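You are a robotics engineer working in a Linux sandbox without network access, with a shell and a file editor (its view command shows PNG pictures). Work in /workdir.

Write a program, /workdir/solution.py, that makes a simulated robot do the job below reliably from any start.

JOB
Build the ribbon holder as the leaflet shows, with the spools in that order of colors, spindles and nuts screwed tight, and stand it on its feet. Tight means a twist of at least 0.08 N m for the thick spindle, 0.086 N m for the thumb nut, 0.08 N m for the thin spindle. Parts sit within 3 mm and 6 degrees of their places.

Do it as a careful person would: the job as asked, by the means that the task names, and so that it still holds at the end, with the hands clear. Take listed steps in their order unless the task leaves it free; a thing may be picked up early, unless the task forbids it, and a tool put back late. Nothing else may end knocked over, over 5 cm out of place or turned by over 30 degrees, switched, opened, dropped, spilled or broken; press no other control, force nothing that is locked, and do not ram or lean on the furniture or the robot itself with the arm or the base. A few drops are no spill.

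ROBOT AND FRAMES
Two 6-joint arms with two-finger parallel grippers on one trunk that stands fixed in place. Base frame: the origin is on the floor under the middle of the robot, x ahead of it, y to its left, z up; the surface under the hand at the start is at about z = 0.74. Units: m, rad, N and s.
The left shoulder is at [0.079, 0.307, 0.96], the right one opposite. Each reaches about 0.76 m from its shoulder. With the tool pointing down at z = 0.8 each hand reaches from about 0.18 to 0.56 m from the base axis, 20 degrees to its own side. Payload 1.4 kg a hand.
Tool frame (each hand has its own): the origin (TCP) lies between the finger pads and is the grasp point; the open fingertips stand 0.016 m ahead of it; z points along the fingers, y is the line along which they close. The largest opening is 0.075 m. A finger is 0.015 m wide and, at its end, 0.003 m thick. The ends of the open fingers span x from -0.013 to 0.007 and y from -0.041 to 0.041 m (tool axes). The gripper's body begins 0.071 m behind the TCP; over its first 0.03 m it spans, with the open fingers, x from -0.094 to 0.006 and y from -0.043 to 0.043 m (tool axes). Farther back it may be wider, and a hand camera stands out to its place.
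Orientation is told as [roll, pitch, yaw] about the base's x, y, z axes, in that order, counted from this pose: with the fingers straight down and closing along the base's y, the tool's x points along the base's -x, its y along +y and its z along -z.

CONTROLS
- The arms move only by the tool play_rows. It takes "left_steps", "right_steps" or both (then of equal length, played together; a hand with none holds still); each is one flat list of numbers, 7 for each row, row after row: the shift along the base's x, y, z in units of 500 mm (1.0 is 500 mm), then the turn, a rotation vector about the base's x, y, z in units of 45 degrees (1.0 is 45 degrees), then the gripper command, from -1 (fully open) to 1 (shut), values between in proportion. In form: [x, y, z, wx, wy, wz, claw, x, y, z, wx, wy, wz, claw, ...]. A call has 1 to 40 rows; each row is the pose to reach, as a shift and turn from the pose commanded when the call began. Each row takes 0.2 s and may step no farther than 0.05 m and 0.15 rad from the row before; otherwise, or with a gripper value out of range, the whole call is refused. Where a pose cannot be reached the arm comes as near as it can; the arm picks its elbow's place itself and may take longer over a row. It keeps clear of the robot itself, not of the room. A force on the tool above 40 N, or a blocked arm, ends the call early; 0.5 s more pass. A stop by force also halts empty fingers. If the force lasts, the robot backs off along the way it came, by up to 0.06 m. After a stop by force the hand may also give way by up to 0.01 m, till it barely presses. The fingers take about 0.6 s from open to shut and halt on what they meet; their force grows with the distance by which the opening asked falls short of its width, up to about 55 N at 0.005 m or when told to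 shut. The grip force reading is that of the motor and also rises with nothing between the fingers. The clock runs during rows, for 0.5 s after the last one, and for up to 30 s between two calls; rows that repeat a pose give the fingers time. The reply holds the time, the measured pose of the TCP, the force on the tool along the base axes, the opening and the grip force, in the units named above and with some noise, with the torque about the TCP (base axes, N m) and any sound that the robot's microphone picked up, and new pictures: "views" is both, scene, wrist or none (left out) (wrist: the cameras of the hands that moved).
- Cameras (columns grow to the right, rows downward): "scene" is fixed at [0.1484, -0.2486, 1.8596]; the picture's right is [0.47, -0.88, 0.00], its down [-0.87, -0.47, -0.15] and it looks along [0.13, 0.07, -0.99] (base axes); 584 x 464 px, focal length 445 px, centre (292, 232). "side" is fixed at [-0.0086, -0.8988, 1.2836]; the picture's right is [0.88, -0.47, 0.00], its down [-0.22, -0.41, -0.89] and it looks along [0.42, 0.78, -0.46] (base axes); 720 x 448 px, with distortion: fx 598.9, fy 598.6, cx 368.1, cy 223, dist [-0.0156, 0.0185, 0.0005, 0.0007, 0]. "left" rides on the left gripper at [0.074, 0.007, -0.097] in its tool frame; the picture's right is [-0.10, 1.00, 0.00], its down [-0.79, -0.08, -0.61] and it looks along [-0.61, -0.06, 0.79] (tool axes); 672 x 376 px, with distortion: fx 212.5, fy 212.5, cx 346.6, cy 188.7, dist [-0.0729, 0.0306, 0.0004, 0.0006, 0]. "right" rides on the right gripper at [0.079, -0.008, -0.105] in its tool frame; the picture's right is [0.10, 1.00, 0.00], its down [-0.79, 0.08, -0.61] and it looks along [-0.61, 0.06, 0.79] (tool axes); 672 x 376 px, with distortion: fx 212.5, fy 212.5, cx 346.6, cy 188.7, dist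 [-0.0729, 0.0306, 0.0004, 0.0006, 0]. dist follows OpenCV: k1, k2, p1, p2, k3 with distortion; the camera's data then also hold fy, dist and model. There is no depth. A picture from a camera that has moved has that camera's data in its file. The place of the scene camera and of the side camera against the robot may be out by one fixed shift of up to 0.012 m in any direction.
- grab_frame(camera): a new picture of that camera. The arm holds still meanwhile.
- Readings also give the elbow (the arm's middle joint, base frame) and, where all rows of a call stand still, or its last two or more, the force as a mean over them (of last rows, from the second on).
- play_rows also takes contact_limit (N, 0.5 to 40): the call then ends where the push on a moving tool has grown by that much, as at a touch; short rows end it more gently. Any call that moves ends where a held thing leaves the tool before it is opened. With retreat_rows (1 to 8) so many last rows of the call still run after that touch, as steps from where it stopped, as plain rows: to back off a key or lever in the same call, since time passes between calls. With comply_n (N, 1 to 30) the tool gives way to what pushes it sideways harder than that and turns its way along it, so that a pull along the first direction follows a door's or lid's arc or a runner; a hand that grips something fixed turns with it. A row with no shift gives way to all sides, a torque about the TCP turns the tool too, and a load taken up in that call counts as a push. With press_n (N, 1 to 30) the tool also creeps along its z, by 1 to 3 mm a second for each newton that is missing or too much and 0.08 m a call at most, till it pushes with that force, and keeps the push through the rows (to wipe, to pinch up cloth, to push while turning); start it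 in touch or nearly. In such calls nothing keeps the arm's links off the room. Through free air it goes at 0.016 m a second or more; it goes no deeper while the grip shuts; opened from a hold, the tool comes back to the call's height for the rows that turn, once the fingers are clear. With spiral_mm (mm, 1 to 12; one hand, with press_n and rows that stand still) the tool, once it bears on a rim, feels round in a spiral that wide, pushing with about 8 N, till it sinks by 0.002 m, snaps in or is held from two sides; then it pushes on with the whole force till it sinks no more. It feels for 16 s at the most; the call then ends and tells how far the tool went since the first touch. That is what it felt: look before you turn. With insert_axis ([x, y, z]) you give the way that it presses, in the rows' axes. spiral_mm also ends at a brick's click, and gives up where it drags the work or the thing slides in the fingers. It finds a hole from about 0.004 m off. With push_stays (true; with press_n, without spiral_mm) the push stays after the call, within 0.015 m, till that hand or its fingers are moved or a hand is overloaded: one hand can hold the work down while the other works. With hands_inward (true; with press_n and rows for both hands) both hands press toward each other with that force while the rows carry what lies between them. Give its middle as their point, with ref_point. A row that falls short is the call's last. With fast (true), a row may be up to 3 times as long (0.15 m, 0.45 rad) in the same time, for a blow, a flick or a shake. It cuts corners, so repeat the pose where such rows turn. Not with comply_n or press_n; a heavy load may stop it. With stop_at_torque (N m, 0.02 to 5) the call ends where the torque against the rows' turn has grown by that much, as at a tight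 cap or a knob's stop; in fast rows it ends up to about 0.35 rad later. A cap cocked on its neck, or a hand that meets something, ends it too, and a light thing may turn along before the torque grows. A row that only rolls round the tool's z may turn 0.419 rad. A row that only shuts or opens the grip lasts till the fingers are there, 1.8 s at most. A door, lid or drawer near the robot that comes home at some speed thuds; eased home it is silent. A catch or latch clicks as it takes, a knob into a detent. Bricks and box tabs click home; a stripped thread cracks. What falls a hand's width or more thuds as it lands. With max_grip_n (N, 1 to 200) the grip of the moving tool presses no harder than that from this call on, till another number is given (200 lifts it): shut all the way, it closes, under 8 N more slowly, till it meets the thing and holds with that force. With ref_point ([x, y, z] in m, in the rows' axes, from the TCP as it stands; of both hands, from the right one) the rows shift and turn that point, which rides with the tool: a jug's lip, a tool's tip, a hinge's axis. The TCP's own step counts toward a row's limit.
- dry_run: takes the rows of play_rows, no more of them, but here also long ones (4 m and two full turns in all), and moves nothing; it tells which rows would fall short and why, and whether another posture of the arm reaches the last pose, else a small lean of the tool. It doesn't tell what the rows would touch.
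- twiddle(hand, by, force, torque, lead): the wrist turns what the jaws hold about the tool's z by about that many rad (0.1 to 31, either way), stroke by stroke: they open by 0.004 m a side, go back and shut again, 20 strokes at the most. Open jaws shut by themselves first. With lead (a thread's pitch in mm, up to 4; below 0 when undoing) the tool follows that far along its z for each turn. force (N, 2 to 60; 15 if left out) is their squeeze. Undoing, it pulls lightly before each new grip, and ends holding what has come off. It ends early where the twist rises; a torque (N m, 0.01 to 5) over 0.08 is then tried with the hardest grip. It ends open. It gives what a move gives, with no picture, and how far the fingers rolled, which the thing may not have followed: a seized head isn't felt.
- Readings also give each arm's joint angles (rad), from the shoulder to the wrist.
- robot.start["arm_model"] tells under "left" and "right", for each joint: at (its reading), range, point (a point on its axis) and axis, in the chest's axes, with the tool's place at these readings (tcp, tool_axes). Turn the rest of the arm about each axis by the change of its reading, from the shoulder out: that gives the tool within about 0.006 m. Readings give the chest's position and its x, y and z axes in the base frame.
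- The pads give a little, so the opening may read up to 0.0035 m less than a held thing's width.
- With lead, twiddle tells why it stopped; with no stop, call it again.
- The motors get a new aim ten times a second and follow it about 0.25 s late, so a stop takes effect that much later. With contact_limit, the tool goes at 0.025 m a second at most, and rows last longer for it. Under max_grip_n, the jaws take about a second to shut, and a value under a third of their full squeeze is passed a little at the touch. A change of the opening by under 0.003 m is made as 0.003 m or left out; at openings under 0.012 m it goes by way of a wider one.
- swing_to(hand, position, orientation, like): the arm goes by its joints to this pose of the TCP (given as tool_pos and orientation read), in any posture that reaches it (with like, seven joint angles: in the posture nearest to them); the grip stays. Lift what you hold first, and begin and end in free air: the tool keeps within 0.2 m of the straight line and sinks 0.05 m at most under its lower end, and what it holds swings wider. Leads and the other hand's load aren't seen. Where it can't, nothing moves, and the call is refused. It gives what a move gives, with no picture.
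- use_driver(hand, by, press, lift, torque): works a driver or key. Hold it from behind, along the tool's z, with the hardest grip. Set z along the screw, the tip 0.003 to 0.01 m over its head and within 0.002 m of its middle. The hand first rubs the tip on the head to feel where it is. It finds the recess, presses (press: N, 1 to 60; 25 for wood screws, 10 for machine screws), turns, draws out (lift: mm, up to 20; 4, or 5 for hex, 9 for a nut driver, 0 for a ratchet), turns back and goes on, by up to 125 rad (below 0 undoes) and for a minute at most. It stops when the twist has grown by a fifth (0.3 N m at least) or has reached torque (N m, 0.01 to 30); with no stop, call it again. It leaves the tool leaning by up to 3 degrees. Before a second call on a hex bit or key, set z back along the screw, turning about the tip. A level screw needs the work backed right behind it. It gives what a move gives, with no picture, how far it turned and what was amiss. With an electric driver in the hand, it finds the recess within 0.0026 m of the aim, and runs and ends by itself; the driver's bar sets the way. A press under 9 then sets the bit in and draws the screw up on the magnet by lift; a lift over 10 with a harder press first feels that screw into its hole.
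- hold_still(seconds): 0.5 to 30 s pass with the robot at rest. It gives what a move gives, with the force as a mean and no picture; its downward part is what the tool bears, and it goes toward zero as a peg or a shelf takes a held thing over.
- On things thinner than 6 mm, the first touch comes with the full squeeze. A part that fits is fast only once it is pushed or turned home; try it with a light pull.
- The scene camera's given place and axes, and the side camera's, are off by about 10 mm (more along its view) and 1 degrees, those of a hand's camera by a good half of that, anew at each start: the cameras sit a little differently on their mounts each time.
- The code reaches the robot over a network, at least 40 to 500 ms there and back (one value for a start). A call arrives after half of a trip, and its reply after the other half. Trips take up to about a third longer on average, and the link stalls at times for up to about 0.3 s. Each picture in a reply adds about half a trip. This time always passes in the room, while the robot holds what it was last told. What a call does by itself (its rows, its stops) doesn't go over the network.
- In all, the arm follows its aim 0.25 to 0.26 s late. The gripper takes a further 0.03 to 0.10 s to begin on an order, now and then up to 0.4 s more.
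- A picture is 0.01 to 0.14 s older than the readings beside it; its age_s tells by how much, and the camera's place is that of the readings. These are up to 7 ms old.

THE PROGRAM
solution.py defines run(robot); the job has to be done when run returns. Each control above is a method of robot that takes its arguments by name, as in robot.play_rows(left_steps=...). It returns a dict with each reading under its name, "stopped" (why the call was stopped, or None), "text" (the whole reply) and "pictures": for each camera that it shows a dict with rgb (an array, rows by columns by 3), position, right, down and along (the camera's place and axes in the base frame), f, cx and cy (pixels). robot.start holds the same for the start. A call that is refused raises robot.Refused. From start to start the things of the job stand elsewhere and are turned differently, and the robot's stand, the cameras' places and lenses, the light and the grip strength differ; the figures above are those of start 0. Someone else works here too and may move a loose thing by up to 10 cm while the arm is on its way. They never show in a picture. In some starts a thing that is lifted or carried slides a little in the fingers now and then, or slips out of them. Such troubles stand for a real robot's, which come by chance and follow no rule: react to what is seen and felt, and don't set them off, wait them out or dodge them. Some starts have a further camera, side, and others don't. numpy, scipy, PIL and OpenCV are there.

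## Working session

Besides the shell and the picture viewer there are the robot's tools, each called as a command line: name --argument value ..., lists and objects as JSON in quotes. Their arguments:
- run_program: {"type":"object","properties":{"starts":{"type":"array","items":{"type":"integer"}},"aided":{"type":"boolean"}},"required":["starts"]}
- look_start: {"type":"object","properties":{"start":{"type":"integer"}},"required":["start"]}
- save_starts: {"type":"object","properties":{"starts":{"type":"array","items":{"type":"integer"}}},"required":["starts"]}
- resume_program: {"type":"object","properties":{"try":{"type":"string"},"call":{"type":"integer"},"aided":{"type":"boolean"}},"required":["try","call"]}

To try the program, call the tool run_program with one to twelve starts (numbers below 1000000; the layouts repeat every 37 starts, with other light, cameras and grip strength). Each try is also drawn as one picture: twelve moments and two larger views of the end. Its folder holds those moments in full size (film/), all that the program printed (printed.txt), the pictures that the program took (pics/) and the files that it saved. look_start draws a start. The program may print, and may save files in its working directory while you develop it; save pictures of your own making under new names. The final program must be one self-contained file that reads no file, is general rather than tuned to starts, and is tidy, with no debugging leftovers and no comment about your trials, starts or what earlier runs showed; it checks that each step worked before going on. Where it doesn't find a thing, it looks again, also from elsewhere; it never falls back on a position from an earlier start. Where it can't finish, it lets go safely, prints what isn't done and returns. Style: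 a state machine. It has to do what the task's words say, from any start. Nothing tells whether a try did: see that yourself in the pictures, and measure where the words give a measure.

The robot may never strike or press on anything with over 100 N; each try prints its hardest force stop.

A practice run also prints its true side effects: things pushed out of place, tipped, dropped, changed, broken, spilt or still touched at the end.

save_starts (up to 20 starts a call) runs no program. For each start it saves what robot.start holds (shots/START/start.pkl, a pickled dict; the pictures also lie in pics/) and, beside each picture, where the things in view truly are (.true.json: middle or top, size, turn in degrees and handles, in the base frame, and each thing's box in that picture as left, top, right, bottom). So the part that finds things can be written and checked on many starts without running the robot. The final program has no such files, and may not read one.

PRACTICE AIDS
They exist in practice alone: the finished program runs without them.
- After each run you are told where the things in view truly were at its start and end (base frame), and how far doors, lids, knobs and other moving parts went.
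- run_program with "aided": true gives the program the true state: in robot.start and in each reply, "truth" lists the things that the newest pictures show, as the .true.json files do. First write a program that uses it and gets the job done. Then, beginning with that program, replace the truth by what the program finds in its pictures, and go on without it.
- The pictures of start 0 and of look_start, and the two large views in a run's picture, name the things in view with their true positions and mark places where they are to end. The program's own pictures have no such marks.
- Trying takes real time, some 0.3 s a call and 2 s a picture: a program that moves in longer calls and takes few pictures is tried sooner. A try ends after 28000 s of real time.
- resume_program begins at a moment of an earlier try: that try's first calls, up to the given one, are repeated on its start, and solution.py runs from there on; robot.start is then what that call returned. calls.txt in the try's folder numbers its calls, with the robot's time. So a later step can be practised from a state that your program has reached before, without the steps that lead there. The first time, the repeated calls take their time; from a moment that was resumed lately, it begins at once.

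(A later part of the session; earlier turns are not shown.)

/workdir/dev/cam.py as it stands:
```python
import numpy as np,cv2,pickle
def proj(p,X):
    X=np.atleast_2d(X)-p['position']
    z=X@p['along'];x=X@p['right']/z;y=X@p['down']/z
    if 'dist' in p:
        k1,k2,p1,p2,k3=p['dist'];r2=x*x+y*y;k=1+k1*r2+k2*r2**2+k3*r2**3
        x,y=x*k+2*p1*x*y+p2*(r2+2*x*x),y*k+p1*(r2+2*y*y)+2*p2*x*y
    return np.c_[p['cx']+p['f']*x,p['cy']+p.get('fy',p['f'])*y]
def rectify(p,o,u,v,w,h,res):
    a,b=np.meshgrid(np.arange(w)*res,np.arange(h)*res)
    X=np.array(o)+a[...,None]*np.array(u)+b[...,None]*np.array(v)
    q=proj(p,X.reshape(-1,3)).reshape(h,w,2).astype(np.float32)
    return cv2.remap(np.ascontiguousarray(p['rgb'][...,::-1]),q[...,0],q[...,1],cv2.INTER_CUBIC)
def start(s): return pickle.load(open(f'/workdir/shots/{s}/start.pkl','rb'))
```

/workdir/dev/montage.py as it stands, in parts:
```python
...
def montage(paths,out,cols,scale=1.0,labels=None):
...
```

View /tmp/m.png

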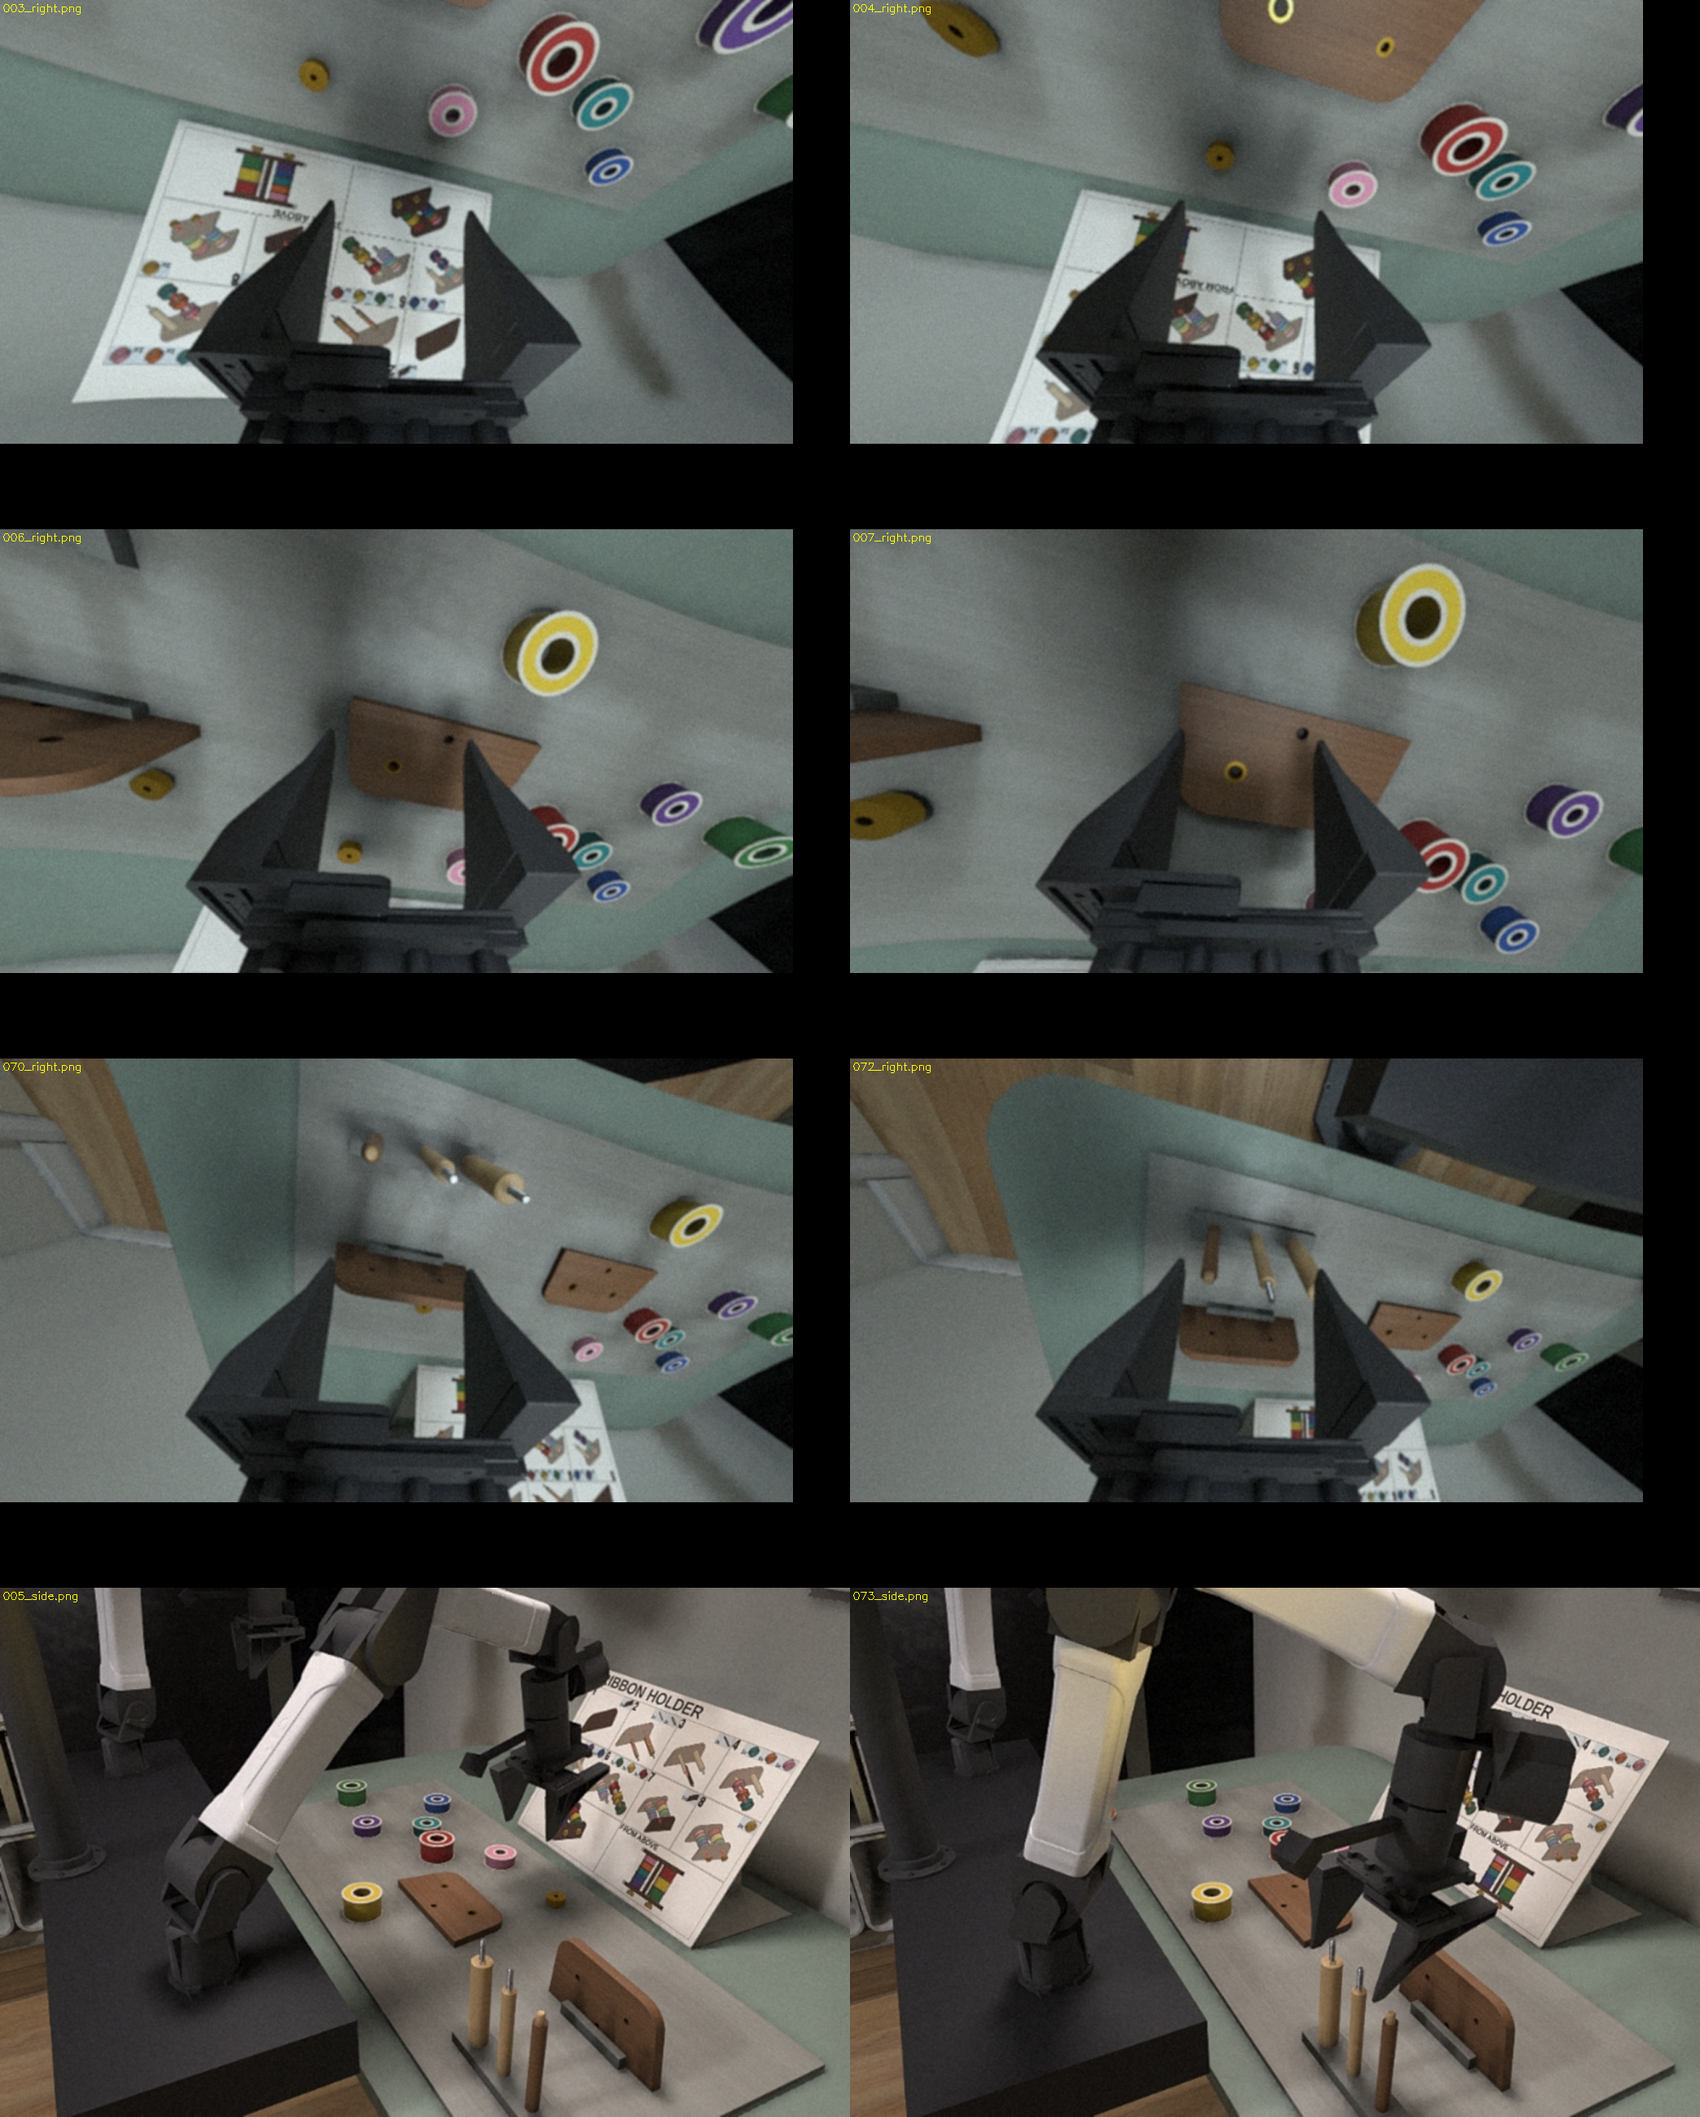

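```bash
cd /workdir; cat > dev/kin0.py <<'E'
import numpy as np
from scipy.spatial.transform import Rotation as Rot
def rv(v):
    a=np.linalg.norm(v)
    if a<1e-12: return np.eye(3)
    k=np.asarray(v)/a;K=np.array([[0,-k[2],k[1]],[k[2],0,-k[0]],[-k[1],k[0],0]])
    return np.eye(3)+np.sin(a)*K+(1-np.cos(a))*K@K
def lg(R): return Rot.from_matrix(R).as_rotvec()
R0=np.diag([-1.,1,-1])
def ori(r,p,y): return Rot.from_euler('xyz',[r,p,y]).as_matrix()@R0
J6=[0,1,3,4,5,6]
class Kin:
    def __init__(s,start,h):
        m=start['arm_model'][h]
        s.q0=np.array(m['at'])[J6];s.lim=np.array(m['range'])[J6]
        c=np.array([0,0,0.96])
        s.pt=np.array(m['point'])[J6]+c;s.ax=np.array(m['axis'])[J6];s.ax/=np.linalg.norm(s.ax,axis=1)[:,None]
        s.p0=np.array(m['tcp'])+c;s.R0=Rot.from_matrix(np.array(m['tool_axes']).T).as_matrix()
    def fk(s,q,full=False):
        R=np.eye(3);t=np.zeros(3);P=[];A=[]
        for i in range(6):
            P.append(R@s.pt[i]+t);A.append(R@s.ax[i])
            r=rv(s.ax[i]*(q[i]-s.q0[i]));t=t+R@(s.pt[i]-r@s.pt[i]);R=R@r
        p=R@s.p0+t;Rt=R@s.R0
        if full: return p,Rt,np.array(P),np.array(A)
        return p,Rt
    def jac(s,q):
        p,R,P,A=s.fk(q,True)
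        return p,R,np.vstack([np.cross(A,p-P).T,A.T])
    def ik(s,p,R,q):
        q=np.array(q,float)
        for i in range(60):
            pp,RR,J=s.jac(q);e=np.r_[p-pp,0.2*lg(R@RR.T)];J[3:]*=0.2
            if np.linalg.norm(e)<1e-5: return q,True
            d=np.linalg.solve(J.T@J+1e-5*np.eye(6),J.T@e);d*=min(1,0.4/np.abs(d).max())
            q=np.clip(q+d,s.lim[:,0]+0.03,s.lim[:,1]-0.03)
        return q,False
E
python3 - <<'E'
import sys; sys.path.insert(0,'dev')
from kin0 import *;import pickle
np.set_printoptions(suppress=True,linewidth=200,precision=4)
L=pickle.load(open('runs/003_start0/log.pkl','rb'))
k=Kin(L[0][2],'right')
for n,a,r in L[:12]+L[-4:]:
    if 'right_tool_pos' not in r: continue
    q=np.array(r['right_joint angles'])[J6];p,R=k.fk(q)
    x=''
    if 'right' in r['pictures']:
        c=r['pictures']['right'];Rr=ori(*r['right_orientation']);x=(Rr.T@(c['position']-r['right_tool_pos']),Rr.T@c['right'],Rr.T@c['along'])
    print(q,np.round((p-r['right_tool_pos'])*1000,1),np.round(np.degrees(lg(R@ori(*r['right_orientation']).T)),2),x)
for h in ['left','right']:
    k=Kin(L[0][2],h)
    p,R,P,A=k.fk([0,0,np.pi/2,np.pi/2,np.pi/2,0],True);print(p,R,P,A,sep='\n')
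from cam import start
for s in [1,2,3]:
    st=start(s)
    for h in ['left','right']:
        k=Kin(st,h);p,R,P,A=k.fk([0,0,np.pi/2,np.pi/2,np.pi/2,0],True)
        c=st['pictures'][h];Rr=ori(*st[h+'_orientation'])
        print(s,h,p,P[3],Rr.T@(c['position']-st[h+'_tool_pos']),Rr.T@c['right'],Rr.T@c['along'],c['f'],c['cx'],c['cy'],c.get('dist'),c['rgb'].shape)
E
```

```text
[0.014 0.201 1.663 1.279 1.56  0.01 ] [0.  0.1 0.1] [-0.01 -0.03  0.11] (array([ 0.0793, -0.0079, -0.1044]), array([0.0987, 0.9952, 0.    ]), array([-0.6104,  0.0606,  0.7897]))
[0.29  0.494 1.232 1.386 1.559 0.   ] [ 0.3 -0.   0. ] [-0.02  0.01 -0.  ] (array([ 0.0792, -0.0081, -0.1045]), array([ 0.0983,  0.9951, -0.0002]), array([-0.6098,  0.0605,  0.7901]))
[0.346 0.939 0.503 1.503 1.609 0.213] [-0.6  0.3 -0.3] [-0.03  0.1   0.04] (array([ 0.0797, -0.008 , -0.1044]), array([ 0.0982,  0.9952, -0.0004]), array([-0.6104,  0.0605,  0.7897]))
[0.337 1.096 0.291 1.497 1.618 0.208] [ 0.4 -0.1  0.4] [-0.03 -0.1  -0.03] (array([ 0.0793, -0.0079, -0.1043]), array([0.0992, 0.995 , 0.0009]), array([-0.6105,  0.0601,  0.7897]))
[0.243 0.777 1.115 1.084 1.616 0.131] [-0.   0.4 -0.1] [ 0.01 -0.07  0.01] (array([ 0.0796, -0.008 , -0.104 ]), array([0.0988, 0.9951, 0.0005]), array([-0.6116,  0.0603,  0.7888]))
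[0.265 0.595 1.648 1.037 1.539 0.141] [-0.2  0.3  0.5] [ 0.05 -0.03  0.03] (array([ 0.0794, -0.0079, -0.1043]), array([0.0982, 0.9952, 0.0005]), array([-0.611 ,  0.0599,  0.7894]))
[0.241 0.986 1.203 1.318 1.48  0.106] [-0.4 -0.3  0. ] [-0.02  0.04  0.04] (array([ 0.0794, -0.0081, -0.1044]), array([0.0997, 0.995 , 0.0005]), array([-0.6103,  0.0607,  0.7898]))
[0.188 0.286 1.606 1.346 1.525 0.07 ] [ 0.1 -0.2 -0.1] [-0.02  0.07 -0.08] 
[0.188 0.286 1.607 1.351 1.527 0.07 ] [ 0.2 -0.4  0.2] [-0.03  0.   -0.08] 
[0.188 0.286 1.607 1.351 1.527 0.068] [ 0.3 -0.4  0.2] [-0.01 -0.06  0.04] 
[0.188 0.286 1.607 1.351 1.527 0.068] [ 0.2 -0.4  0.3] [-0.01 -0.06  0.04] 
[-0.499  0.529  1.34   1.363  1.607 -0.593] [ 0.1 -0.1  0.1] [-0.02 -0.05 -0.08] (array([ 0.0794, -0.0079, -0.1046]), array([0.0985, 0.9952, 0.0011]), array([-0.6106,  0.0594,  0.7897]))
[-0.654  0.286  1.693  1.29   1.623 -0.756] [-0.1  0.1 -0.1] [ 0.05 -0.04  0.02] (array([ 0.0795, -0.0081, -0.1044]), array([0.0991, 0.9951, 0.0009]), array([-0.6107,  0.0601,  0.7896]))
[0.281  0.3    1.0437]
[[-1.     -0.0001 -0.    ]
 [-0.0001  1.     -0.    ]
 [ 0.     -0.     -1.    ]]
[[0.06   0.3    0.9191]
 [0.08   0.2999 0.96  ]
 [0.08   0.3    1.224 ]
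 [0.325  0.3    1.284 ]
 [0.3645 0.3    1.21  ]
 [0.325  0.3    1.1746]]
[[ 0.      0.     -1.    ]
 [-0.0001  1.      0.    ]
 [-0.0001  1.     -0.    ]
 [-0.0001  1.      0.    ]
 [ 1.      0.     -0.    ]
 [ 0.      0.      1.    ]]
[ 0.281  -0.3     1.0437]
[[-1.      0.0001  0.0001]
 [ 0.0001  1.     -0.    ]
 [-0.0001 -0.     -1.    ]]
[[ 0.06   -0.3     0.9191]
 [ 0.08   -0.3     0.96  ]
 [ 0.0799 -0.3     1.224 ]
 [ 0.325  -0.3     1.284 ]
 [ 0.3645 -0.3     1.21  ]
 [ 0.325  -0.3     1.1747]]
[[ 0.      0.      1.    ]
 [-0.      1.      0.    ]
 [-0.      1.      0.    ]
 [-0.      1.      0.    ]
 [-1.     -0.     -0.    ]
 [ 0.0001 -0.     -1.    ]]
1 left [0.2811 0.3    1.0437] [0.325 0.3   1.284] [ 0.0788  0.0067 -0.1047] [-0.097   0.9953 -0.0013] [-0.6093 -0.0584  0.7909] 212.5 346.6 188.7 [-0.0729  0.0306  0.0004  0.0006  0.    ] (376, 672, 3)
1 right [ 0.281  -0.3     1.0437] [ 0.325  -0.2999  1.284 ] [ 0.0791 -0.008  -0.1046] [0.0965 0.9954 0.0001] [-0.6095  0.0589  0.7906] 212.5 346.6 188.7 [-0.0729  0.0306  0.0004  0.0006  0.    ] (376, 672, 3)
2 left [0.281  0.3    1.0437] [0.3249 0.3    1.284 ] [ 0.0784  0.0077 -0.1053] [-0.0984  0.9952 -0.0007] [-0.6087 -0.0596  0.7911] 212.5 346.6 188.7 [-0.0729  0.0306  0.0004  0.0006  0.    ] (376, 672, 3)
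2 right [ 0.281  -0.3     1.0437] [ 0.325  -0.3     1.2839] [ 0.0792 -0.0078 -0.1045] [ 0.0965  0.9953 -0.002 ] [-0.6091  0.0606  0.7908] 212.5 346.6 188.7 [-0.0729  0.0306  0.0004  0.0006  0.    ] (376, 672, 3)
3 left [0.2809 0.3    1.0437] [0.325 0.3   1.284] [ 0.0793  0.0085 -0.105 ] [-0.0962  0.9953 -0.0004] [-0.608  -0.0584  0.7918] 212.5 346.6 188.7 [-0.0729  0.0306  0.0004  0.0006  0.    ] (376, 672, 3)
3 right [ 0.281  -0.3001  1.0437] [ 0.325 -0.3    1.284] [ 0.0791 -0.0074 -0.1045] [ 0.098   0.9953 -0.0012] [-0.6081  0.0608  0.7915] 212.5 346.6 188.7 [-0.0729  0.0306  0.0004  0.0006  0.    ] (376, 672, 3)
```

```bash
cd /workdir; python3 --version; cat > dev/base1.py <<'E'
import numpy as np, cv2, pickle, time, os, sys
LOG=[]
def proj(p,X):
    X=np.atleast_2d(X)-p['position']
    z=X@p['along'];x=X@p['right']/z;y=X@p['down']/z
    return np.c_[p['cx']+p['f']*x,p['cy']+p['f']*y],z
class B:
    def __init__(s,robot):
        s.r=robot; s.last=robot.start; s.grip={'left':-1,'right':-1}
        st=robot.start if 'arm_model' in robot.start else pickle.load(open('/workdir/shots/0/start.pkl','rb'))
        s.k={h:Kin(st,h) for h in s.grip}
        s.q={h:s.qm(h) for h in s.grip}
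        LOG.append(('start',{},robot.start,None))
    def qm(s,h):
        return s.k[h].ik(*s.pose(h),np.array(s.last[h+'_joint angles'])[J6])[0]
    def pose(s,h): return np.array(s.last[h+'_tool_pos']),ori(*s.last[h+'_orientation'])
    def call(s,name,**k):
        t=time.time(); r=getattr(s.r,name)(**k)
        LOG.append((name,k,r,dict(s.q)))
        if 'left_tool_pos' in r: s.last=r
        s.dt=time.time()-t
        if 'out of reach' in r['text'] or r['stopped']: print('!!',name,r['stopped'],[l for l in r['text'].split('\n') if 'reach' in l])
        return r
    def rowsq(s,h,qs):
        p0,R0_=s.k[h].fk(s.q[h]);out=[]
        for q in qs:
            p,R=s.k[h].fk(q);out+=list((p-p0)/0.5)+list(lg(R@R0_.T)/(np.pi/4))+[s.grip[h]]
        return [float(x) for x in out]
    def playq(s,h,qs,**k):
        rows=s.rowsq(h,qs);s.q[h]=np.array(qs[-1])
        return s.call('play_rows',**{h+'_steps':rows},**k)
    def goq(s,h,q,hold=0,**k):
        for n in range(1,80):
            qs=[s.q[h]+(q-s.q[h])*i/n for i in range(n+1)];P=[s.k[h].fk(x) for x in qs]
            if all(np.linalg.norm(a[0]-b[0])<0.045 and np.linalg.norm(lg(a[1]@b[1].T))<0.14 for a,b in zip(P,P[1:])): break
        qs=qs[1:]+[q]*hold
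        if len(qs)>40: s.playq(h,qs[:30]);qs=qs[30:]
        return s.playq(h,qs,**k)
    def go(s,h,p,R,step=0.04,hold=0,**k):
        p0,R0_=s.k[h].fk(s.q[h]);dp=np.array(p)-p0;dr=lg(R@R0_.T)
        n=max(1,int(np.ceil(max(np.linalg.norm(dp)/step,np.linalg.norm(dr)/0.14))));qs=[];q=s.q[h]
        for i in range(1,n+1):
            q,ok=s.k[h].ik(p0+dp*i/n,rv(dr*i/n)@R0_,q);qs.append(q)
            if not ok: raise Exception('unreachable %s %s'%(p,q))
        return s.playq(h,qs+[q]*hold,**k)
    def ik(s,h,p,R):
        a=np.arctan2(p[1]-(0.3 if h=='left' else -0.3),p[0]-0.06)
        return s.k[h].ik(np.array(p),R,[-a if h=='left' else a,0.5,1.4,1.0,1.57,0])
    def err(s,h):
        p,R=s.pose(h);pc,Rc=s.k[h].fk(s.q[h])
        return np.round((p-pc)*1000,1),np.round(np.degrees(lg(R@Rc.T)),2)
def save(): pickle.dump(LOG,open('log.pkl','wb'))
np.set_printoptions(suppress=True,linewidth=200)
E
cat > dev/e2.py <<'E'
def run(robot):
    b=B(robot);T=robot.start['truth']
    S=np.array([t['centre'] for t in T if 'spool' in t['name']])
    rack=np.array([t['centre'] for t in T if 'thick' in t['name']][0])
    rng=np.random.default_rng(1)
    park={'left':np.array([-0.9,0.0,1.5,1.3,1.57,0]),'right':np.array([-0.9,0.0,1.5,1.3,1.57,0])}
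    try:
        for h in park:
            q=b.q[h].copy();q[1:]=park[h][1:];b.goq(h,q);b.goq(h,park[h])
        for h in park:
            c=robot.start['pictures'][h];p0=np.array(robot.start[h+'_tool_pos']);Rr=ori(*robot.start[h+'_orientation'])
            tc=Rr.T@(c['position']-p0);Rc=Rr.T@np.array([c['right'],c['down'],c['along']]).T
            n=0
            q=park[h].copy();q[0]=0.3;b.goq(h,q)
            for it in range(40000):
                p=np.array([rng.uniform(0.22,0.6),rng.uniform(-0.35,0.45),rng.uniform(0.85,1.0)])
                if p[1]<rack[1]+0.17 and p[2]<0.96: continue
                a=np.arctan2(p[1]-(0.3 if h=='left' else -0.3),p[0]-0.06)
                R=rv([0,0,a])@ori(rng.uniform(-.4,.4),rng.uniform(-0.7,0.3),0)@rv([0,0,rng.uniform(-1.8,1.8)])
                cam=dict(position=p+R@tc,right=R@Rc[:,0],down=R@Rc[:,1],along=R@Rc[:,2],f=212.5,cx=346,cy=188)
                u,z=proj(cam,S)
                vis=(z>0.05)&(np.linalg.norm(S-cam['position'],axis=1)<0.42)&(u[:,0]>20)&(u[:,0]<650)&(u[:,1]>20)&(u[:,1]<356)&~((u[:,1]>160)&(abs(u[:,0]-335)<170))
                if vis.sum()<4: continue
                q,ok=b.ik(h,p,R)
                if not ok or q[2]<0.3 or q[2]>2.5: continue
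                P=[b.k[h].fk(b.q[h]+(q-b.q[h])*t)[0] for t in np.linspace(0,1,10)]
                if any(x[2]<0.845 or x[0]>0.61 or (x[1]<rack[1]+0.17 and x[2]<0.955) for x in P): continue
                b.goq(h,q,hold=1,views='wrist');print(h,n,np.round(p,3),b.err(h),np.round(b.qm(h)-q,4));n+=1
                if n>=40: break
            q=b.q[h].copy();q[1:]=park[h][1:];b.goq(h,q);b.goq(h,park[h])
    finally: save()
E
cat dev/kin0.py dev/base1.py dev/e2.py > solution.py
```

```text
Python 3.13.15
```

run_program --starts '[0,5,7,21]' --aided true

```text
start 0: the program ran to its end; ended at 270 s after 90 calls; force stops 0; side effects: none; picture: runs/004_start0/film.png
truly, at the start (base frame, m): threaded end panel middle [0.416, -0.16, 0.755], turned -91.0 degrees; broad ribbon spool middle [0.468, -0.015, 0.765], turned -87.0 degrees; broad ribbon spool middle [0.299, -0.114, 0.765], turned -2.0 degrees; broad ribbon spool middle [0.43, 0.249, 0.765], turned 138.0 degrees; narrow ribbon spool middle [0.546, -0.08, 0.759], turned 7.0 degrees; narrow ribbon spool middle [0.244, 0.266, 0.758], turned 164.0 degrees; narrow ribbon spool middle [0.492, 0.067, 0.759], turned 159.0 degrees; narrow ribbon spool middle [0.556, 0.148, 0.759], turned 87.0 degrees; narrow ribbon spool middle [0.404, 0.118, 0.759], turned -105.0 degrees; cross rail middle [0.3, -0.518, 0.815], turned -91.0 degrees; plain end panel middle [0.431, -0.46, 0.794], turned -91.0 degrees; thick spindle middle [0.302, -0.418, 0.822], turned -91.0 degrees; thumb nut middle [0.548, -0.222, 0.757], turned 29.0 degrees; thin spindle middle [0.301, -0.468, 0.822], turned -91.0 degrees; thumb nut middle [0.495, -0.415, 0.757], turned 100.0 degrees; ribbon holder project board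 middle [0.431, -0.16, 0.752], turned -91.0 degrees
truly, at the end (base frame, m): threaded end panel middle [0.416, -0.16, 0.755], turned -91.0 degrees; broad ribbon spool middle [0.468, -0.015, 0.765], turned -87.0 degrees; broad ribbon spool middle [0.299, -0.114, 0.765], turned -2.0 degrees; broad ribbon spool middle [0.43, 0.249, 0.765], turned 138.0 degrees; narrow ribbon spool middle [0.546, -0.08, 0.759], turned 7.0 degrees; narrow ribbon spool middle [0.244, 0.266, 0.758], turned 164.0 degrees; narrow ribbon spool middle [0.492, 0.067, 0.759], turned 159.0 degrees; narrow ribbon spool middle [0.556, 0.148, 0.759], turned 87.0 degrees; narrow ribbon spool middle [0.404, 0.118, 0.759], turned -105.0 degrees; cross rail middle [0.3, -0.518, 0.815], turned -91.0 degrees; plain end panel middle [0.431, -0.46, 0.794], turned -91.0 degrees; thick spindle middle [0.302, -0.418, 0.822], turned -91.0 degrees; thumb nut middle [0.548, -0.222, 0.757], turned 29.0 degrees; thin spindle middle [0.301, -0.468, 0.822], turned -91.0 degrees; thumb nut middle [0.495, -0.415, 0.757], turned 100.0 degrees
1 ]
right 22 [0.337 0.106 0.972] (array([-2.1, -0.3,  3.7]), array([ 1.65,  0.3 , -0.54])) [-0.002  -0.0271  0.0303 -0.0219 -0.0132  0.0151]
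right 23 [0.318 0.136 0.924] (array([ 0.4,  2.1, 10.2]), array([ 1.25, -0.1 ,  0.48])) [-0.0028 -0.0159 -0.009   0.001  -0.0112 -0.0092]
right 24 [ 0.36  -0.095  0.963] (array([-0.1, -0.4, -2.4]), array([-0.74,  1.05, -1.06])) [ 0.0043  0.0148 -0.0138  0.0185  0.0156  0.0169]
right 25 [ 0.517 -0.082  0.911] (array([-4.4,  4.7,  0.2]), array([ 1.25,  0.07, -0.06])) [ 0.0069 -0.0148  0.0239 -0.0181 -0.0128  0.0169]
right 26 [ 0.504 -0.047  0.997] (array([  2.4,  -3.7, -15.8]), array([-1.07,  1.23, -1.25])) [-0.0051  0.0264  0.0115 -0.0106  0.0104  0.0135]
right 27 [0.389 0.084 0.91 ] (array([ -0.2,  -4.3, -10.5]), array([-2.15,  0.41,  0.3 ])) [ 0.      0.0212 -0.0058  0.0185  0.0122 -0.0166]
right 28 [0.27  0.101 0.886] (array([ 3.5, -2. ,  1. ]), array([-0.19, -1.02, -1.19])) [-0.002  -0.0126  0.0134 -0.0128  0.0228  0.0109]
right 29 [ 0.499 -0.101  0.975] (array([-0.2,  4. ,  5.3]), array([ 1.2 , -0.83, -0.06])) [ 0.0036 -0.0158  0.0072 -0.0128 -0.0094  0.0081]
right 30 [ 0.317 -0.128  0.917] (array([-1.7,  0.7, -0.8]), array([-1.21,  0.61,  0.93])) [ 0.0117  0.0133 -0.017   0.0224  0.0133 -0.0082]
right 31 [0.397 0.109 0.875] (array([-6.1, -6.9,  1.3]), array([-0.27,  0.95, -0.75])) [-0.0007 -0.0266  0.0325  0.0073 -0.001   0.0159]
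right 32 [0.419 0.005 0.894] (array([-0.4, -0.4,  4.6]), array([-0.47, -1.65,  0.62])) [ 0.0058 -0.0211  0.0104 -0.0069  0.019  -0.0105]
right 33 [ 0.431 -0.088  0.942] (array([-0.3, -0.7, -6.3]), array([ 0.23,  1.65, -0.82])) [-0.0076  0.0206 -0.0124  0.0131 -0.0168  0.0133]
right 34 [ 0.52  -0.032  0.854] (array([-6.6, -4. ,  0.9]), array([-1.44,  0.36,  0.33])) [ 0.0047 -0.019   0.0173  0.0213  0.0143 -0.0131]
right 35 [0.415 0.087 0.872] (array([3.5, 2.2, 6.4]), array([ 0.7 , -1.35, -0.6 ])) [ 0.0009 -0.0208  0.0161 -0.0236  0.0102  0.0095]
right 36 [0.55  0.088 0.863] (array([-4.2,  2.2, 13.5]), array([ 0.13, -0.39,  1.34])) [ 0.0053 -0.0244 -0.003   0.0191 -0.008  -0.0164]
right 37 [0.351 0.049 0.885] (array([ 1.9, -4.4, -8.2]), array([-1.47,  1.06, -1.66])) [-0.0051  0.0178 -0.0035  0.0086  0.0191  0.0177]
right 38 [ 0.295 -0.069  0.891] (array([ 1.7,  0.8, -4.3]), array([ 0.7 ,  0.84, -0.28])) [-0.0128  0.0114  0.0019 -0.0152 -0.0203  0.0023]
right 39 [ 0.476 -0.048  0.875] (array([-0.2, -2.7,  1.9]), array([-0.68, -1.17,  0.64])) [ 0.0009 -0.0166  0.0208 -0.0167  0.0128 -0.0186]

start 5: the program ran to its end; ended at 275 s after 90 calls; force stops 0; side effects: none; picture: runs/004_start5/film.png
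truly, at the start (base frame, m): threaded end panel middle [0.424, 0.036, 0.755], turned -91.0 degrees; broad ribbon spool middle [0.582, 0.318, 0.765], turned 103.0 degrees; broad ribbon spool middle [0.598, 0.232, 0.765], turned 59.0 degrees; broad ribbon spool middle [0.409, 0.399, 0.765], turned -106.0 degrees; narrow ribbon spool middle [0.49, 0.195, 0.759], turned -41.0 degrees; narrow ribbon spool middle [0.249, 0.169, 0.758], turned -113.0 degrees; narrow ribbon spool middle [0.374, 0.277, 0.759], turned -170.0 degrees; narrow ribbon spool middle [0.298, 0.28, 0.759], turned 15.0 degrees; narrow ribbon spool middle [0.331, 0.099, 0.759], turned 145.0 degrees; cross rail middle [0.305, -0.321, 0.815], turned -91.0 degrees; plain end panel middle [0.437, -0.265, 0.794], turned -91.0 degrees; thick spindle middle [0.308, -0.222, 0.822], turned -91.0 degrees; thumb nut middle [0.574, 0.031, 0.757], turned -55.0 degrees; thin spindle middle [0.307, -0.271, 0.822], turned -91.0 degrees; thumb nut middle [0.505, -0.043, 0.757], turned 126.0 degrees; ribbon holder project board middle [0.439, 0.035, 0.752], turned -91.0 degrees
truly, at the end (base frame, m): threaded end panel middle [0.424, 0.036, 0.755], turned -91.0 degrees; broad ribbon spool middle [0.582, 0.318, 0.765], turned 103.0 degrees; broad ribbon spool middle [0.598, 0.232, 0.765], turned 59.0 degrees; broad ribbon spool middle [0.409, 0.399, 0.765], turned -106.0 degrees; narrow ribbon spool middle [0.49, 0.195, 0.759], turned -41.0 degrees; narrow ribbon spool middle [0.249, 0.169, 0.758], turned -113.0 degrees; narrow ribbon spool middle [0.374, 0.277, 0.759], turned -170.0 degrees; narrow ribbon spool middle [0.298, 0.28, 0.759], turned 15.0 degrees; narrow ribbon spool middle [0.331, 0.099, 0.759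], turned 145.0 degrees; cross rail middle [0.305, -0.321, 0.815], turned -91.0 degrees; plain end panel middle [0.437, -0.265, 0.794], turned -91.0 degrees; thick spindle middle [0.308, -0.222, 0.822], turned -91.0 degrees; thumb nut middle [0.574, 0.031, 0.757], turned -55.0 degrees; thin spindle middle [0.307, -0.271, 0.822], turned -91.0 degrees; thumb nut middle [0.505, -0.043, 0.757], turned 126.0 degrees
-0.0088 -0.0086 -0.0173]
right 22 [0.351 0.049 0.885] (array([-0.6, -4. , -9.3]), array([-1.91,  1.49, -1.47])) [-0.0003  0.0209 -0.0077  0.0199  0.0203  0.0188]
right 23 [0.296 0.229 0.988] (array([ 0.2, -2.3,  7. ]), array([ 0.89, -0.82,  1.02])) [-0.0048 -0.0256  0.0253 -0.0222 -0.0097 -0.0214]
right 24 [0.359 0.143 0.999] (array([-1.9,  0.1,  7.4]), array([ 0.56, -0.82, -0.81])) [ 0.0074 -0.0315  0.0341 -0.0228  0.0133  0.0185]
right 25 [0.259 0.066 0.929] (array([ 0.7, -1.4, -8. ]), array([-1.28,  1.52,  0.62])) [-0.0094  0.0268 -0.012   0.0106 -0.0187 -0.0174]
right 26 [0.29  0.178 0.896] (array([ 6.2, -2.1, 11.2]), array([-0.15, -0.9 , -0.12])) [-0.0091 -0.0133 -0.0218  0.0263  0.0085 -0.0152]
right 27 [0.302 0.134 0.851] (array([-0.3,  2.4, 10.8]), array([ 0.43, -0.32, -0.9 ])) [ 0.006  -0.0215 -0.0071  0.0121  0.0132  0.0185]
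right 28 [0.257 0.185 0.942] (array([  0.1,  -3. , -16.3]), array([-1.29,  0.65,  0.73])) [-0.0064  0.0215  0.0208 -0.0194 -0.0119 -0.015 ]
right 29 [0.437 0.124 0.891] (array([-3.5,  3.8,  8.1]), array([ 1.43,  0.18, -0.14])) [ 0.0049 -0.0173  0.0017  0.0003 -0.0109  0.0155]
right 30 [0.255 0.232 0.882] (array([0.4, 1. , 9.6]), array([ 0.94, -0.64, -0.67])) [ 0.0025 -0.0208  0.0073 -0.0055  0.0112  0.0104]
right 31 [0.475 0.023 0.925] (array([  1.7,  -5.9, -10.7]), array([-1.72,  0.61,  0.05])) [-0.006   0.022  -0.0054  0.0129  0.0127 -0.0157]
right 32 [0.44  0.143 0.947] (array([-3.6, -0.3,  6.2]), array([ 1.14,  0.65, -0.13])) [ 0.0009 -0.0207  0.0086  0.0068 -0.0146  0.0152]
right 33 [0.284 0.167 0.966] (array([  5.5,  -2.1, -13.2]), array([-1.18,  0.03,  0.33])) [-0.0096  0.0195  0.0135 -0.0164  0.0049 -0.0176]
right 34 [0.228 0.039 0.89 ] (array([ 0.3, -2.9, -4.7]), array([-0.86,  0.99, -1.42])) [-0.0062  0.016  -0.0082  0.0141 -0.0045  0.0217]
right 35 [0.282 0.214 0.949] (array([ 5.3, -2.8,  9.8]), array([ 1.23, -0.5 , -1.19])) [-0.0085 -0.0233  0.0107 -0.0098  0.0077  0.0096]
right 36 [0.451 0.101 0.98 ] (array([ 2.2, -2.3,  8.2]), array([ 0.05, -1.59,  0.26])) [-0.0013 -0.0179  0.0041 -0.0037  0.0107 -0.0161]
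right 37 [0.45  0.094 0.973] (array([  0.6,  -1.1, -13.4]), array([-0.67,  2.11, -0.76])) [-0.0069  0.034  -0.0234  0.0243 -0.0137  0.0181]
right 38 [0.414 0.167 0.867] (array([ 4.1, -2.8,  7.9]), array([ 0.18, -1.53,  0.28])) [-0.004  -0.0273  0.0259 -0.016   0.0112 -0.0177]
right 39 [0.349 0.026 0.943] (array([ 2.1,  3.7, -7.5]), array([-0.77, -0.46,  0.79])) [ 0.0093  0.0284 -0.0232 -0.0016  0.0152 -0.0056]

start 7: the program ran to its end; ended at 267 s after 90 calls; force stops 0; side effects: none; picture: runs/004_start7/film.png
truly, at the start (base frame, m): threaded end panel middle [0.379, 0.034, 0.755], turned -90.0 degrees; broad ribbon spool middle [0.504, 0.245, 0.765], turned -93.0 degrees; broad ribbon spool middle [0.544, 0.158, 0.765], turned -166.0 degrees; broad ribbon spool middle [0.35, 0.387, 0.765], turned 130.0 degrees; narrow ribbon spool middle [0.27, 0.063, 0.759], turned -109.0 degrees; narrow ribbon spool middle [0.446, 0.392, 0.759], turned 67.0 degrees; narrow ribbon spool middle [0.379, 0.168, 0.759], turned 155.0 degrees; narrow ribbon spool middle [0.195, 0.378, 0.756], turned 37.0 degrees; narrow ribbon spool middle [0.351, 0.252, 0.759], turned 73.0 degrees; cross rail middle [0.268, -0.326, 0.815], turned -90.0 degrees; plain end panel middle [0.398, -0.267, 0.794], turned -90.0 degrees; thick spindle middle [0.268, -0.226, 0.822], turned -90.0 degrees; thumb nut middle [0.241, -0.097, 0.757], turned 177.0 degrees; thin spindle middle [0.268, -0.276, 0.822], turned -90.0 degrees; thumb nut middle [0.469, -0.174, 0.757], turned 113.0 degrees; ribbon holder project board middle [0.394, 0.033, 0.752], turned -90.0 degrees
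truly, at the end (base frame, m): threaded end panel middle [0.379, 0.034, 0.755], turned -90.0 degrees; broad ribbon spool middle [0.504, 0.245, 0.765], turned -93.0 degrees; broad ribbon spool middle [0.544, 0.158, 0.765], turned -166.0 degrees; broad ribbon spool middle [0.35, 0.387, 0.765], turned 130.0 degrees; narrow ribbon spool middle [0.27, 0.063, 0.759], turned -109.0 degrees; narrow ribbon spool middle [0.446, 0.392, 0.759], turned 67.0 degrees; narrow ribbon spool middle [0.379, 0.168, 0.759], turned 155.0 degrees; narrow ribbon spool middle [0.195, 0.378, 0.756], turned 37.0 degrees; narrow ribbon spool middle [0.351, 0.252, 0.759], turned 73.0 degrees; cross rail middle [0.268, -0.326, 0.815], turned -90.0 degrees; plain end panel middle [0.398, -0.267, 0.794], turned -90.0 degrees; thick spindle middle [0.268, -0.226, 0.822], turned -90.0 degrees; thumb nut middle [0.241, -0.097, 0.757], turned 177.0 degrees; thin spindle middle [0.268, -0.276, 0.822], turned -90.0 degrees; thumb nut middle [0.469, -0.174, 0.757], turned 113.0 degrees
9 -0.0167  0.0185]
right 22 [0.281 0.213 0.941] (array([-3.5, -0.4, -0.2]), array([-0.65,  0.5 ,  1.43])) [ 0.0017  0.0034 -0.0104  0.0168 -0.0168 -0.017 ]
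right 23 [0.351 0.049 0.885] (array([ 1. , -4.4, -9.4]), array([-1.94,  1.42, -1.89])) [-0.0023  0.022  -0.0086  0.0174  0.0244  0.0229]
right 24 [0.296 0.229 0.988] (array([-1.8, -1.3,  7.7]), array([ 0.69, -0.83,  1.35])) [-0.0008 -0.022   0.0148 -0.0125 -0.0093 -0.0239]
right 25 [0.311 0.09  0.893] (array([ -1.6,  -1.8, -11.2]), array([-0.67,  1.71, -1.01])) [-0.0051  0.0257 -0.0071  0.0094 -0.0163  0.021 ]
right 26 [0.308 0.161 0.882] (array([-2.3, -5. ,  2.4]), array([-1.18, -0.88,  0.41])) [ 0.0052 -0.0173  0.009   0.0205  0.0182 -0.0164]
right 27 [0.29  0.178 0.896] (array([ 0.2,  3.6, -8.4]), array([-0.52,  0.4 ,  1.2 ])) [-0.0019  0.0285 -0.0156 -0.0067 -0.0152 -0.0181]
right 28 [0.302 0.134 0.851] (array([0.9, 0.8, 1.5]), array([-0.7 ,  0.09, -1.37])) [ 0.0047  0.001  -0.0135  0.0154  0.0218  0.0209]
right 29 [0.328 0.109 0.946] (array([ -1.2,  -1.9, -16.3]), array([-1.32,  1.08,  1.09])) [-0.003   0.0231  0.0204 -0.0167 -0.0106 -0.0196]
right 30 [0.257 0.185 0.942] (array([ -3.6,   0.7, -11.1]), array([-2.26,  0.84,  1.24])) [ 0.0044  0.0352 -0.0305  0.0348 -0.0076 -0.0158]
right 31 [0.475 0.023 0.925] (array([ 0.1, -4.2,  8.8]), array([ 0.2 , -0.82, -1.57])) [-0.0029 -0.0314  0.0218 -0.0084  0.0172  0.0187]
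right 32 [0.284 0.167 0.966] (array([-3.1, -1.3,  7.9]), array([ 0.92, -0.34,  1.37])) [ 0.0011 -0.0295  0.0241 -0.0133 -0.0092 -0.021 ]
right 33 [0.38  0.07  0.957] (array([ 5. , -1.7, -8.8]), array([-1.96,  0.64, -1.27])) [-0.0017  0.0322 -0.0301  0.0237  0.0251  0.0141]
right 34 [0.391 0.097 0.991] (array([-4.4, -2.8,  4.6]), array([ 0.66,  0.93, -0.35])) [-0.002  -0.018   0.0067  0.0151 -0.0146  0.0148]
right 35 [0.282 0.214 0.949] (array([ 0.6, -1.5, 14. ]), array([ 1.16, -0.1 , -1.28])) [-0.0001 -0.0196 -0.0151  0.0165  0.0076  0.0214]
right 36 [0.414 0.167 0.867] (array([ 0.2, -4.6,  6.6]), array([-0.83, -0.98,  0.35])) [ 0.0007 -0.0229  0.0156  0.0095  0.0163 -0.0165]
right 37 [0.403 0.157 0.874] (array([ -3.1,  -1.8, -15. ]), array([-1.89,  1.19, -0.98])) [ 0.0067  0.0303 -0.0098  0.0112  0.0158  0.0196]
right 38 [0.343 0.133 0.914] (array([ -3.8,   1. , -15.8]), array([-1.06,  1.09,  1.6 ])) [ 0.0037  0.0215  0.0185 -0.0158 -0.0158 -0.02  ]
right 39 [0.315 0.147 0.88 ] (array([  1. ,  -4.6, -11.8]), array([-1.86,  0.88, -1.46])) [-0.0033  0.0308 -0.0153  0.0199  0.0098  0.0198]

start 21: the program ran to its end; ended at 306 s after 90 calls; force stops 0; side effects: none; picture: runs/004_start21/film.png
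truly, at the start (base frame, m): threaded end panel middle [0.434, -0.002, 0.755], turned -90.0 degrees; broad ribbon spool middle [0.494, 0.404, 0.765], turned 69.0 degrees; broad ribbon spool middle [0.583, 0.366, 0.765], turned -61.0 degrees; broad ribbon spool middle [0.342, 0.396, 0.765], turned 28.0 degrees; narrow ribbon spool middle [0.452, 0.196, 0.759], turned -76.0 degrees; narrow ribbon spool middle [0.536, 0.133, 0.759], turned -173.0 degrees; narrow ribbon spool middle [0.548, 0.252, 0.759], turned -28.0 degrees; narrow ribbon spool middle [0.25, 0.337, 0.756], turned 106.0 degrees; narrow ribbon spool middle [0.315, 0.049, 0.759], turned -16.0 degrees; cross rail middle [0.322, -0.361, 0.815], turned -90.0 degrees; plain end panel middle [0.453, -0.302, 0.794], turned -90.0 degrees; thick spindle middle [0.323, -0.261, 0.822], turned -90.0 degrees; thumb nut middle [0.404, -0.13, 0.757], turned 117.0 degrees; thin spindle middle [0.323, -0.311, 0.822], turned -90.0 degrees; thumb nut middle [0.588, 0.008, 0.757], turned 103.0 degrees; ribbon holder project board middle [0.449, -0.002, 0.752], turned -90.0 degrees
truly, at the end (base frame, m): threaded end panel middle [0.434, -0.002, 0.755], turned -90.0 degrees; broad ribbon spool middle [0.494, 0.404, 0.765], turned 69.0 degrees; broad ribbon spool middle [0.583, 0.366, 0.765], turned -61.0 degrees; broad ribbon spool middle [0.342, 0.396, 0.765], turned 28.0 degrees; narrow ribbon spool middle [0.452, 0.196, 0.759], turned -76.0 degrees; narrow ribbon spool middle [0.536, 0.133, 0.759], turned -173.0 degrees; narrow ribbon spool middle [0.548, 0.252, 0.759], turned -28.0 degrees; narrow ribbon spool middle [0.25, 0.337, 0.756], turned 106.0 degrees; narrow ribbon spool middle [0.315, 0.049, 0.759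], turned -16.0 degrees; cross rail middle [0.322, -0.361, 0.815], turned -90.0 degrees; plain end panel middle [0.453, -0.302, 0.794], turned -90.0 degrees; thick spindle middle [0.323, -0.261, 0.822], turned -90.0 degrees; thumb nut middle [0.404, -0.13, 0.757], turned 117.0 degrees; thin spindle middle [0.323, -0.311, 0.822], turned -90.0 degrees; thumb nut middle [0.588, 0.008, 0.757], turned 103.0 degrees
78  0.0133  0.0211  0.0201]
right 22 [0.382 0.147 0.895] (array([-1.2,  3.6,  9. ]), array([ 1.57, -1.13,  1.09])) [ 0.0034 -0.0248  0.0207 -0.0261 -0.0082 -0.0136]
right 23 [0.31  0.166 0.906] (array([ -0.2,  -2.6, -10.2]), array([-1.17,  0.56,  0.81])) [-0.0036  0.0161  0.0057 -0.0012 -0.0092 -0.0152]
right 24 [0.42  0.209 0.861] (array([ 3.9,  5.5, 20.9]), array([ 1.99, -1.77, -1.17])) [ 0.0041 -0.0319  0.0009 -0.0211  0.0169  0.019 ]
right 25 [0.337 0.06  0.876] (array([-5.7,  0.4, -8.5]), array([-1.11,  1.22,  1.61])) [ 0.005   0.0212 -0.0058  0.0115 -0.0134 -0.0191]
right 26 [0.415 0.056 0.894] (array([-2.5, -0.4,  3.3]), array([ 0.25, -0.37, -0.88])) [ 0.0063 -0.0198  0.0215 -0.0173  0.0125  0.0194]
right 27 [0.38  0.179 0.855] (array([ 0.4, -0.7,  8.2]), array([ 1.11, -0.2 ,  0.94])) [-0.0061 -0.028   0.0264 -0.0193 -0.0166 -0.0177]
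right 28 [0.429 0.151 0.916] (array([ 1.1, -1. ,  6.5]), array([ 1.69,  0.28, -0.88])) [-0.0061 -0.0209  0.0138 -0.0112 -0.0133  0.0173]
right 29 [0.33  0.075 0.918] (array([4.7, 1. , 5.8]), array([ 0.83, -0.92,  0.47])) [-0.005  -0.0141  0.0036 -0.0131  0.0086 -0.0133]
right 30 [0.375 0.244 0.871] (array([-7. ,  0.2,  9.8]), array([-0.41,  0.36,  1.32])) [ 0.0077  0.011  -0.0655  0.0605 -0.0106 -0.0119]
right 31 [0.373 0.125 0.971] (array([ 6.1,  1.2, -9.7]), array([ 0.1 , -0.33, -1.33])) [-0.0068  0.0233  0.0004 -0.0242  0.0092  0.0146]
right 32 [0.371 0.171 0.94 ] (array([ -2.5,  -2.5, -15.1]), array([-2.53,  0.66,  0.71])) [ 0.005   0.0338 -0.0203  0.0313  0.0119 -0.0169]
right 33 [0.471 0.052 0.921] (array([-0.5,  0.2, -3. ]), array([-0.29, -0.12, -1.03])) [ 0.0042 -0.004   0.0189 -0.018   0.014   0.0186]
right 34 [0.298 0.159 0.91 ] (array([ -5. ,  -1.7, -11.2]), array([-1.38,  0.95,  1.49])) [ 0.0047  0.023  -0.0026  0.0132 -0.0109 -0.0189]
right 35 [0.466 0.13  0.887] (array([ 8.5, -3.2, 14.7]), array([ 0.85, -2.62, -0.1 ])) [-0.0096 -0.0343  0.0164 -0.0209  0.0105 -0.017 ]
right 36 [0.382 0.08  0.906] (array([ 2.6,  3. , -9.3]), array([0.07, 0.8 , 0.77])) [-0.0054  0.0291 -0.0141 -0.0117 -0.0148 -0.017 ]
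right 37 [0.381 0.053 0.917] (array([-1.1, -1.3, -8.6]), array([-1.46,  0.98, -1.1 ])) [ 0.0037  0.0259 -0.0139  0.0155  0.0125  0.0198]
right 38 [0.439 0.134 0.916] (array([-4.2,  3. ,  7.2]), array([ 0.76, -0.75,  1.41])) [ 0.0075 -0.0278  0.029  -0.0205 -0.0088 -0.0148]
right 39 [0.438 0.142 0.949] (array([  1.3,  -0.7, -14.8]), array([-0.47,  1.84, -0.91])) [-0.0067  0.0345 -0.0192  0.0122 -0.0132  0.0199]
```

```bash
cd /workdir; du -sh runs; df -h . | tail -1; python3 - <<'E'
import sys; sys.path.insert(0,'dev')
from kin0 import *;import pickle,cv2
from cam import *;from montage import montage
ims=[];lab=[]
for s in [0,5,7,21]:
    L=pickle.load(open(f'runs/004_start{s}/log.pkl','rb'))
    S=[t for t in L[0][2]['truth'] if 'spool' in t['name']]
    for t in S:
        c=np.array(t['centre']);c[2]=t['foot_top_z'][1];best=None
        for n,a,r,q in L:
            for h,p in r['pictures'].items():
                if h in('left','right'):
                    u=proj(p,c)[0];d=c-p['position']
                    if 100<u[0]<570 and 50<u[1]<140 and d@p['along']>0:
                        sc=np.linalg.norm(d)**2/abs(d[2])
                        if best is None or sc<best[0]: best=(sc,p)
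        if best: ims.append(rectify(best[1],c+[0.055,0.055,0],[0,-1,0],[-1,0,0],200,200,0.00055));lab.append('%d %.2f'%(s,best[0]))
montage(ims,'/tmp/m.png',8,1,lab)
E
```

```text
397M	runs
/dev/vda        252G  2.0G   80G   3% /
```

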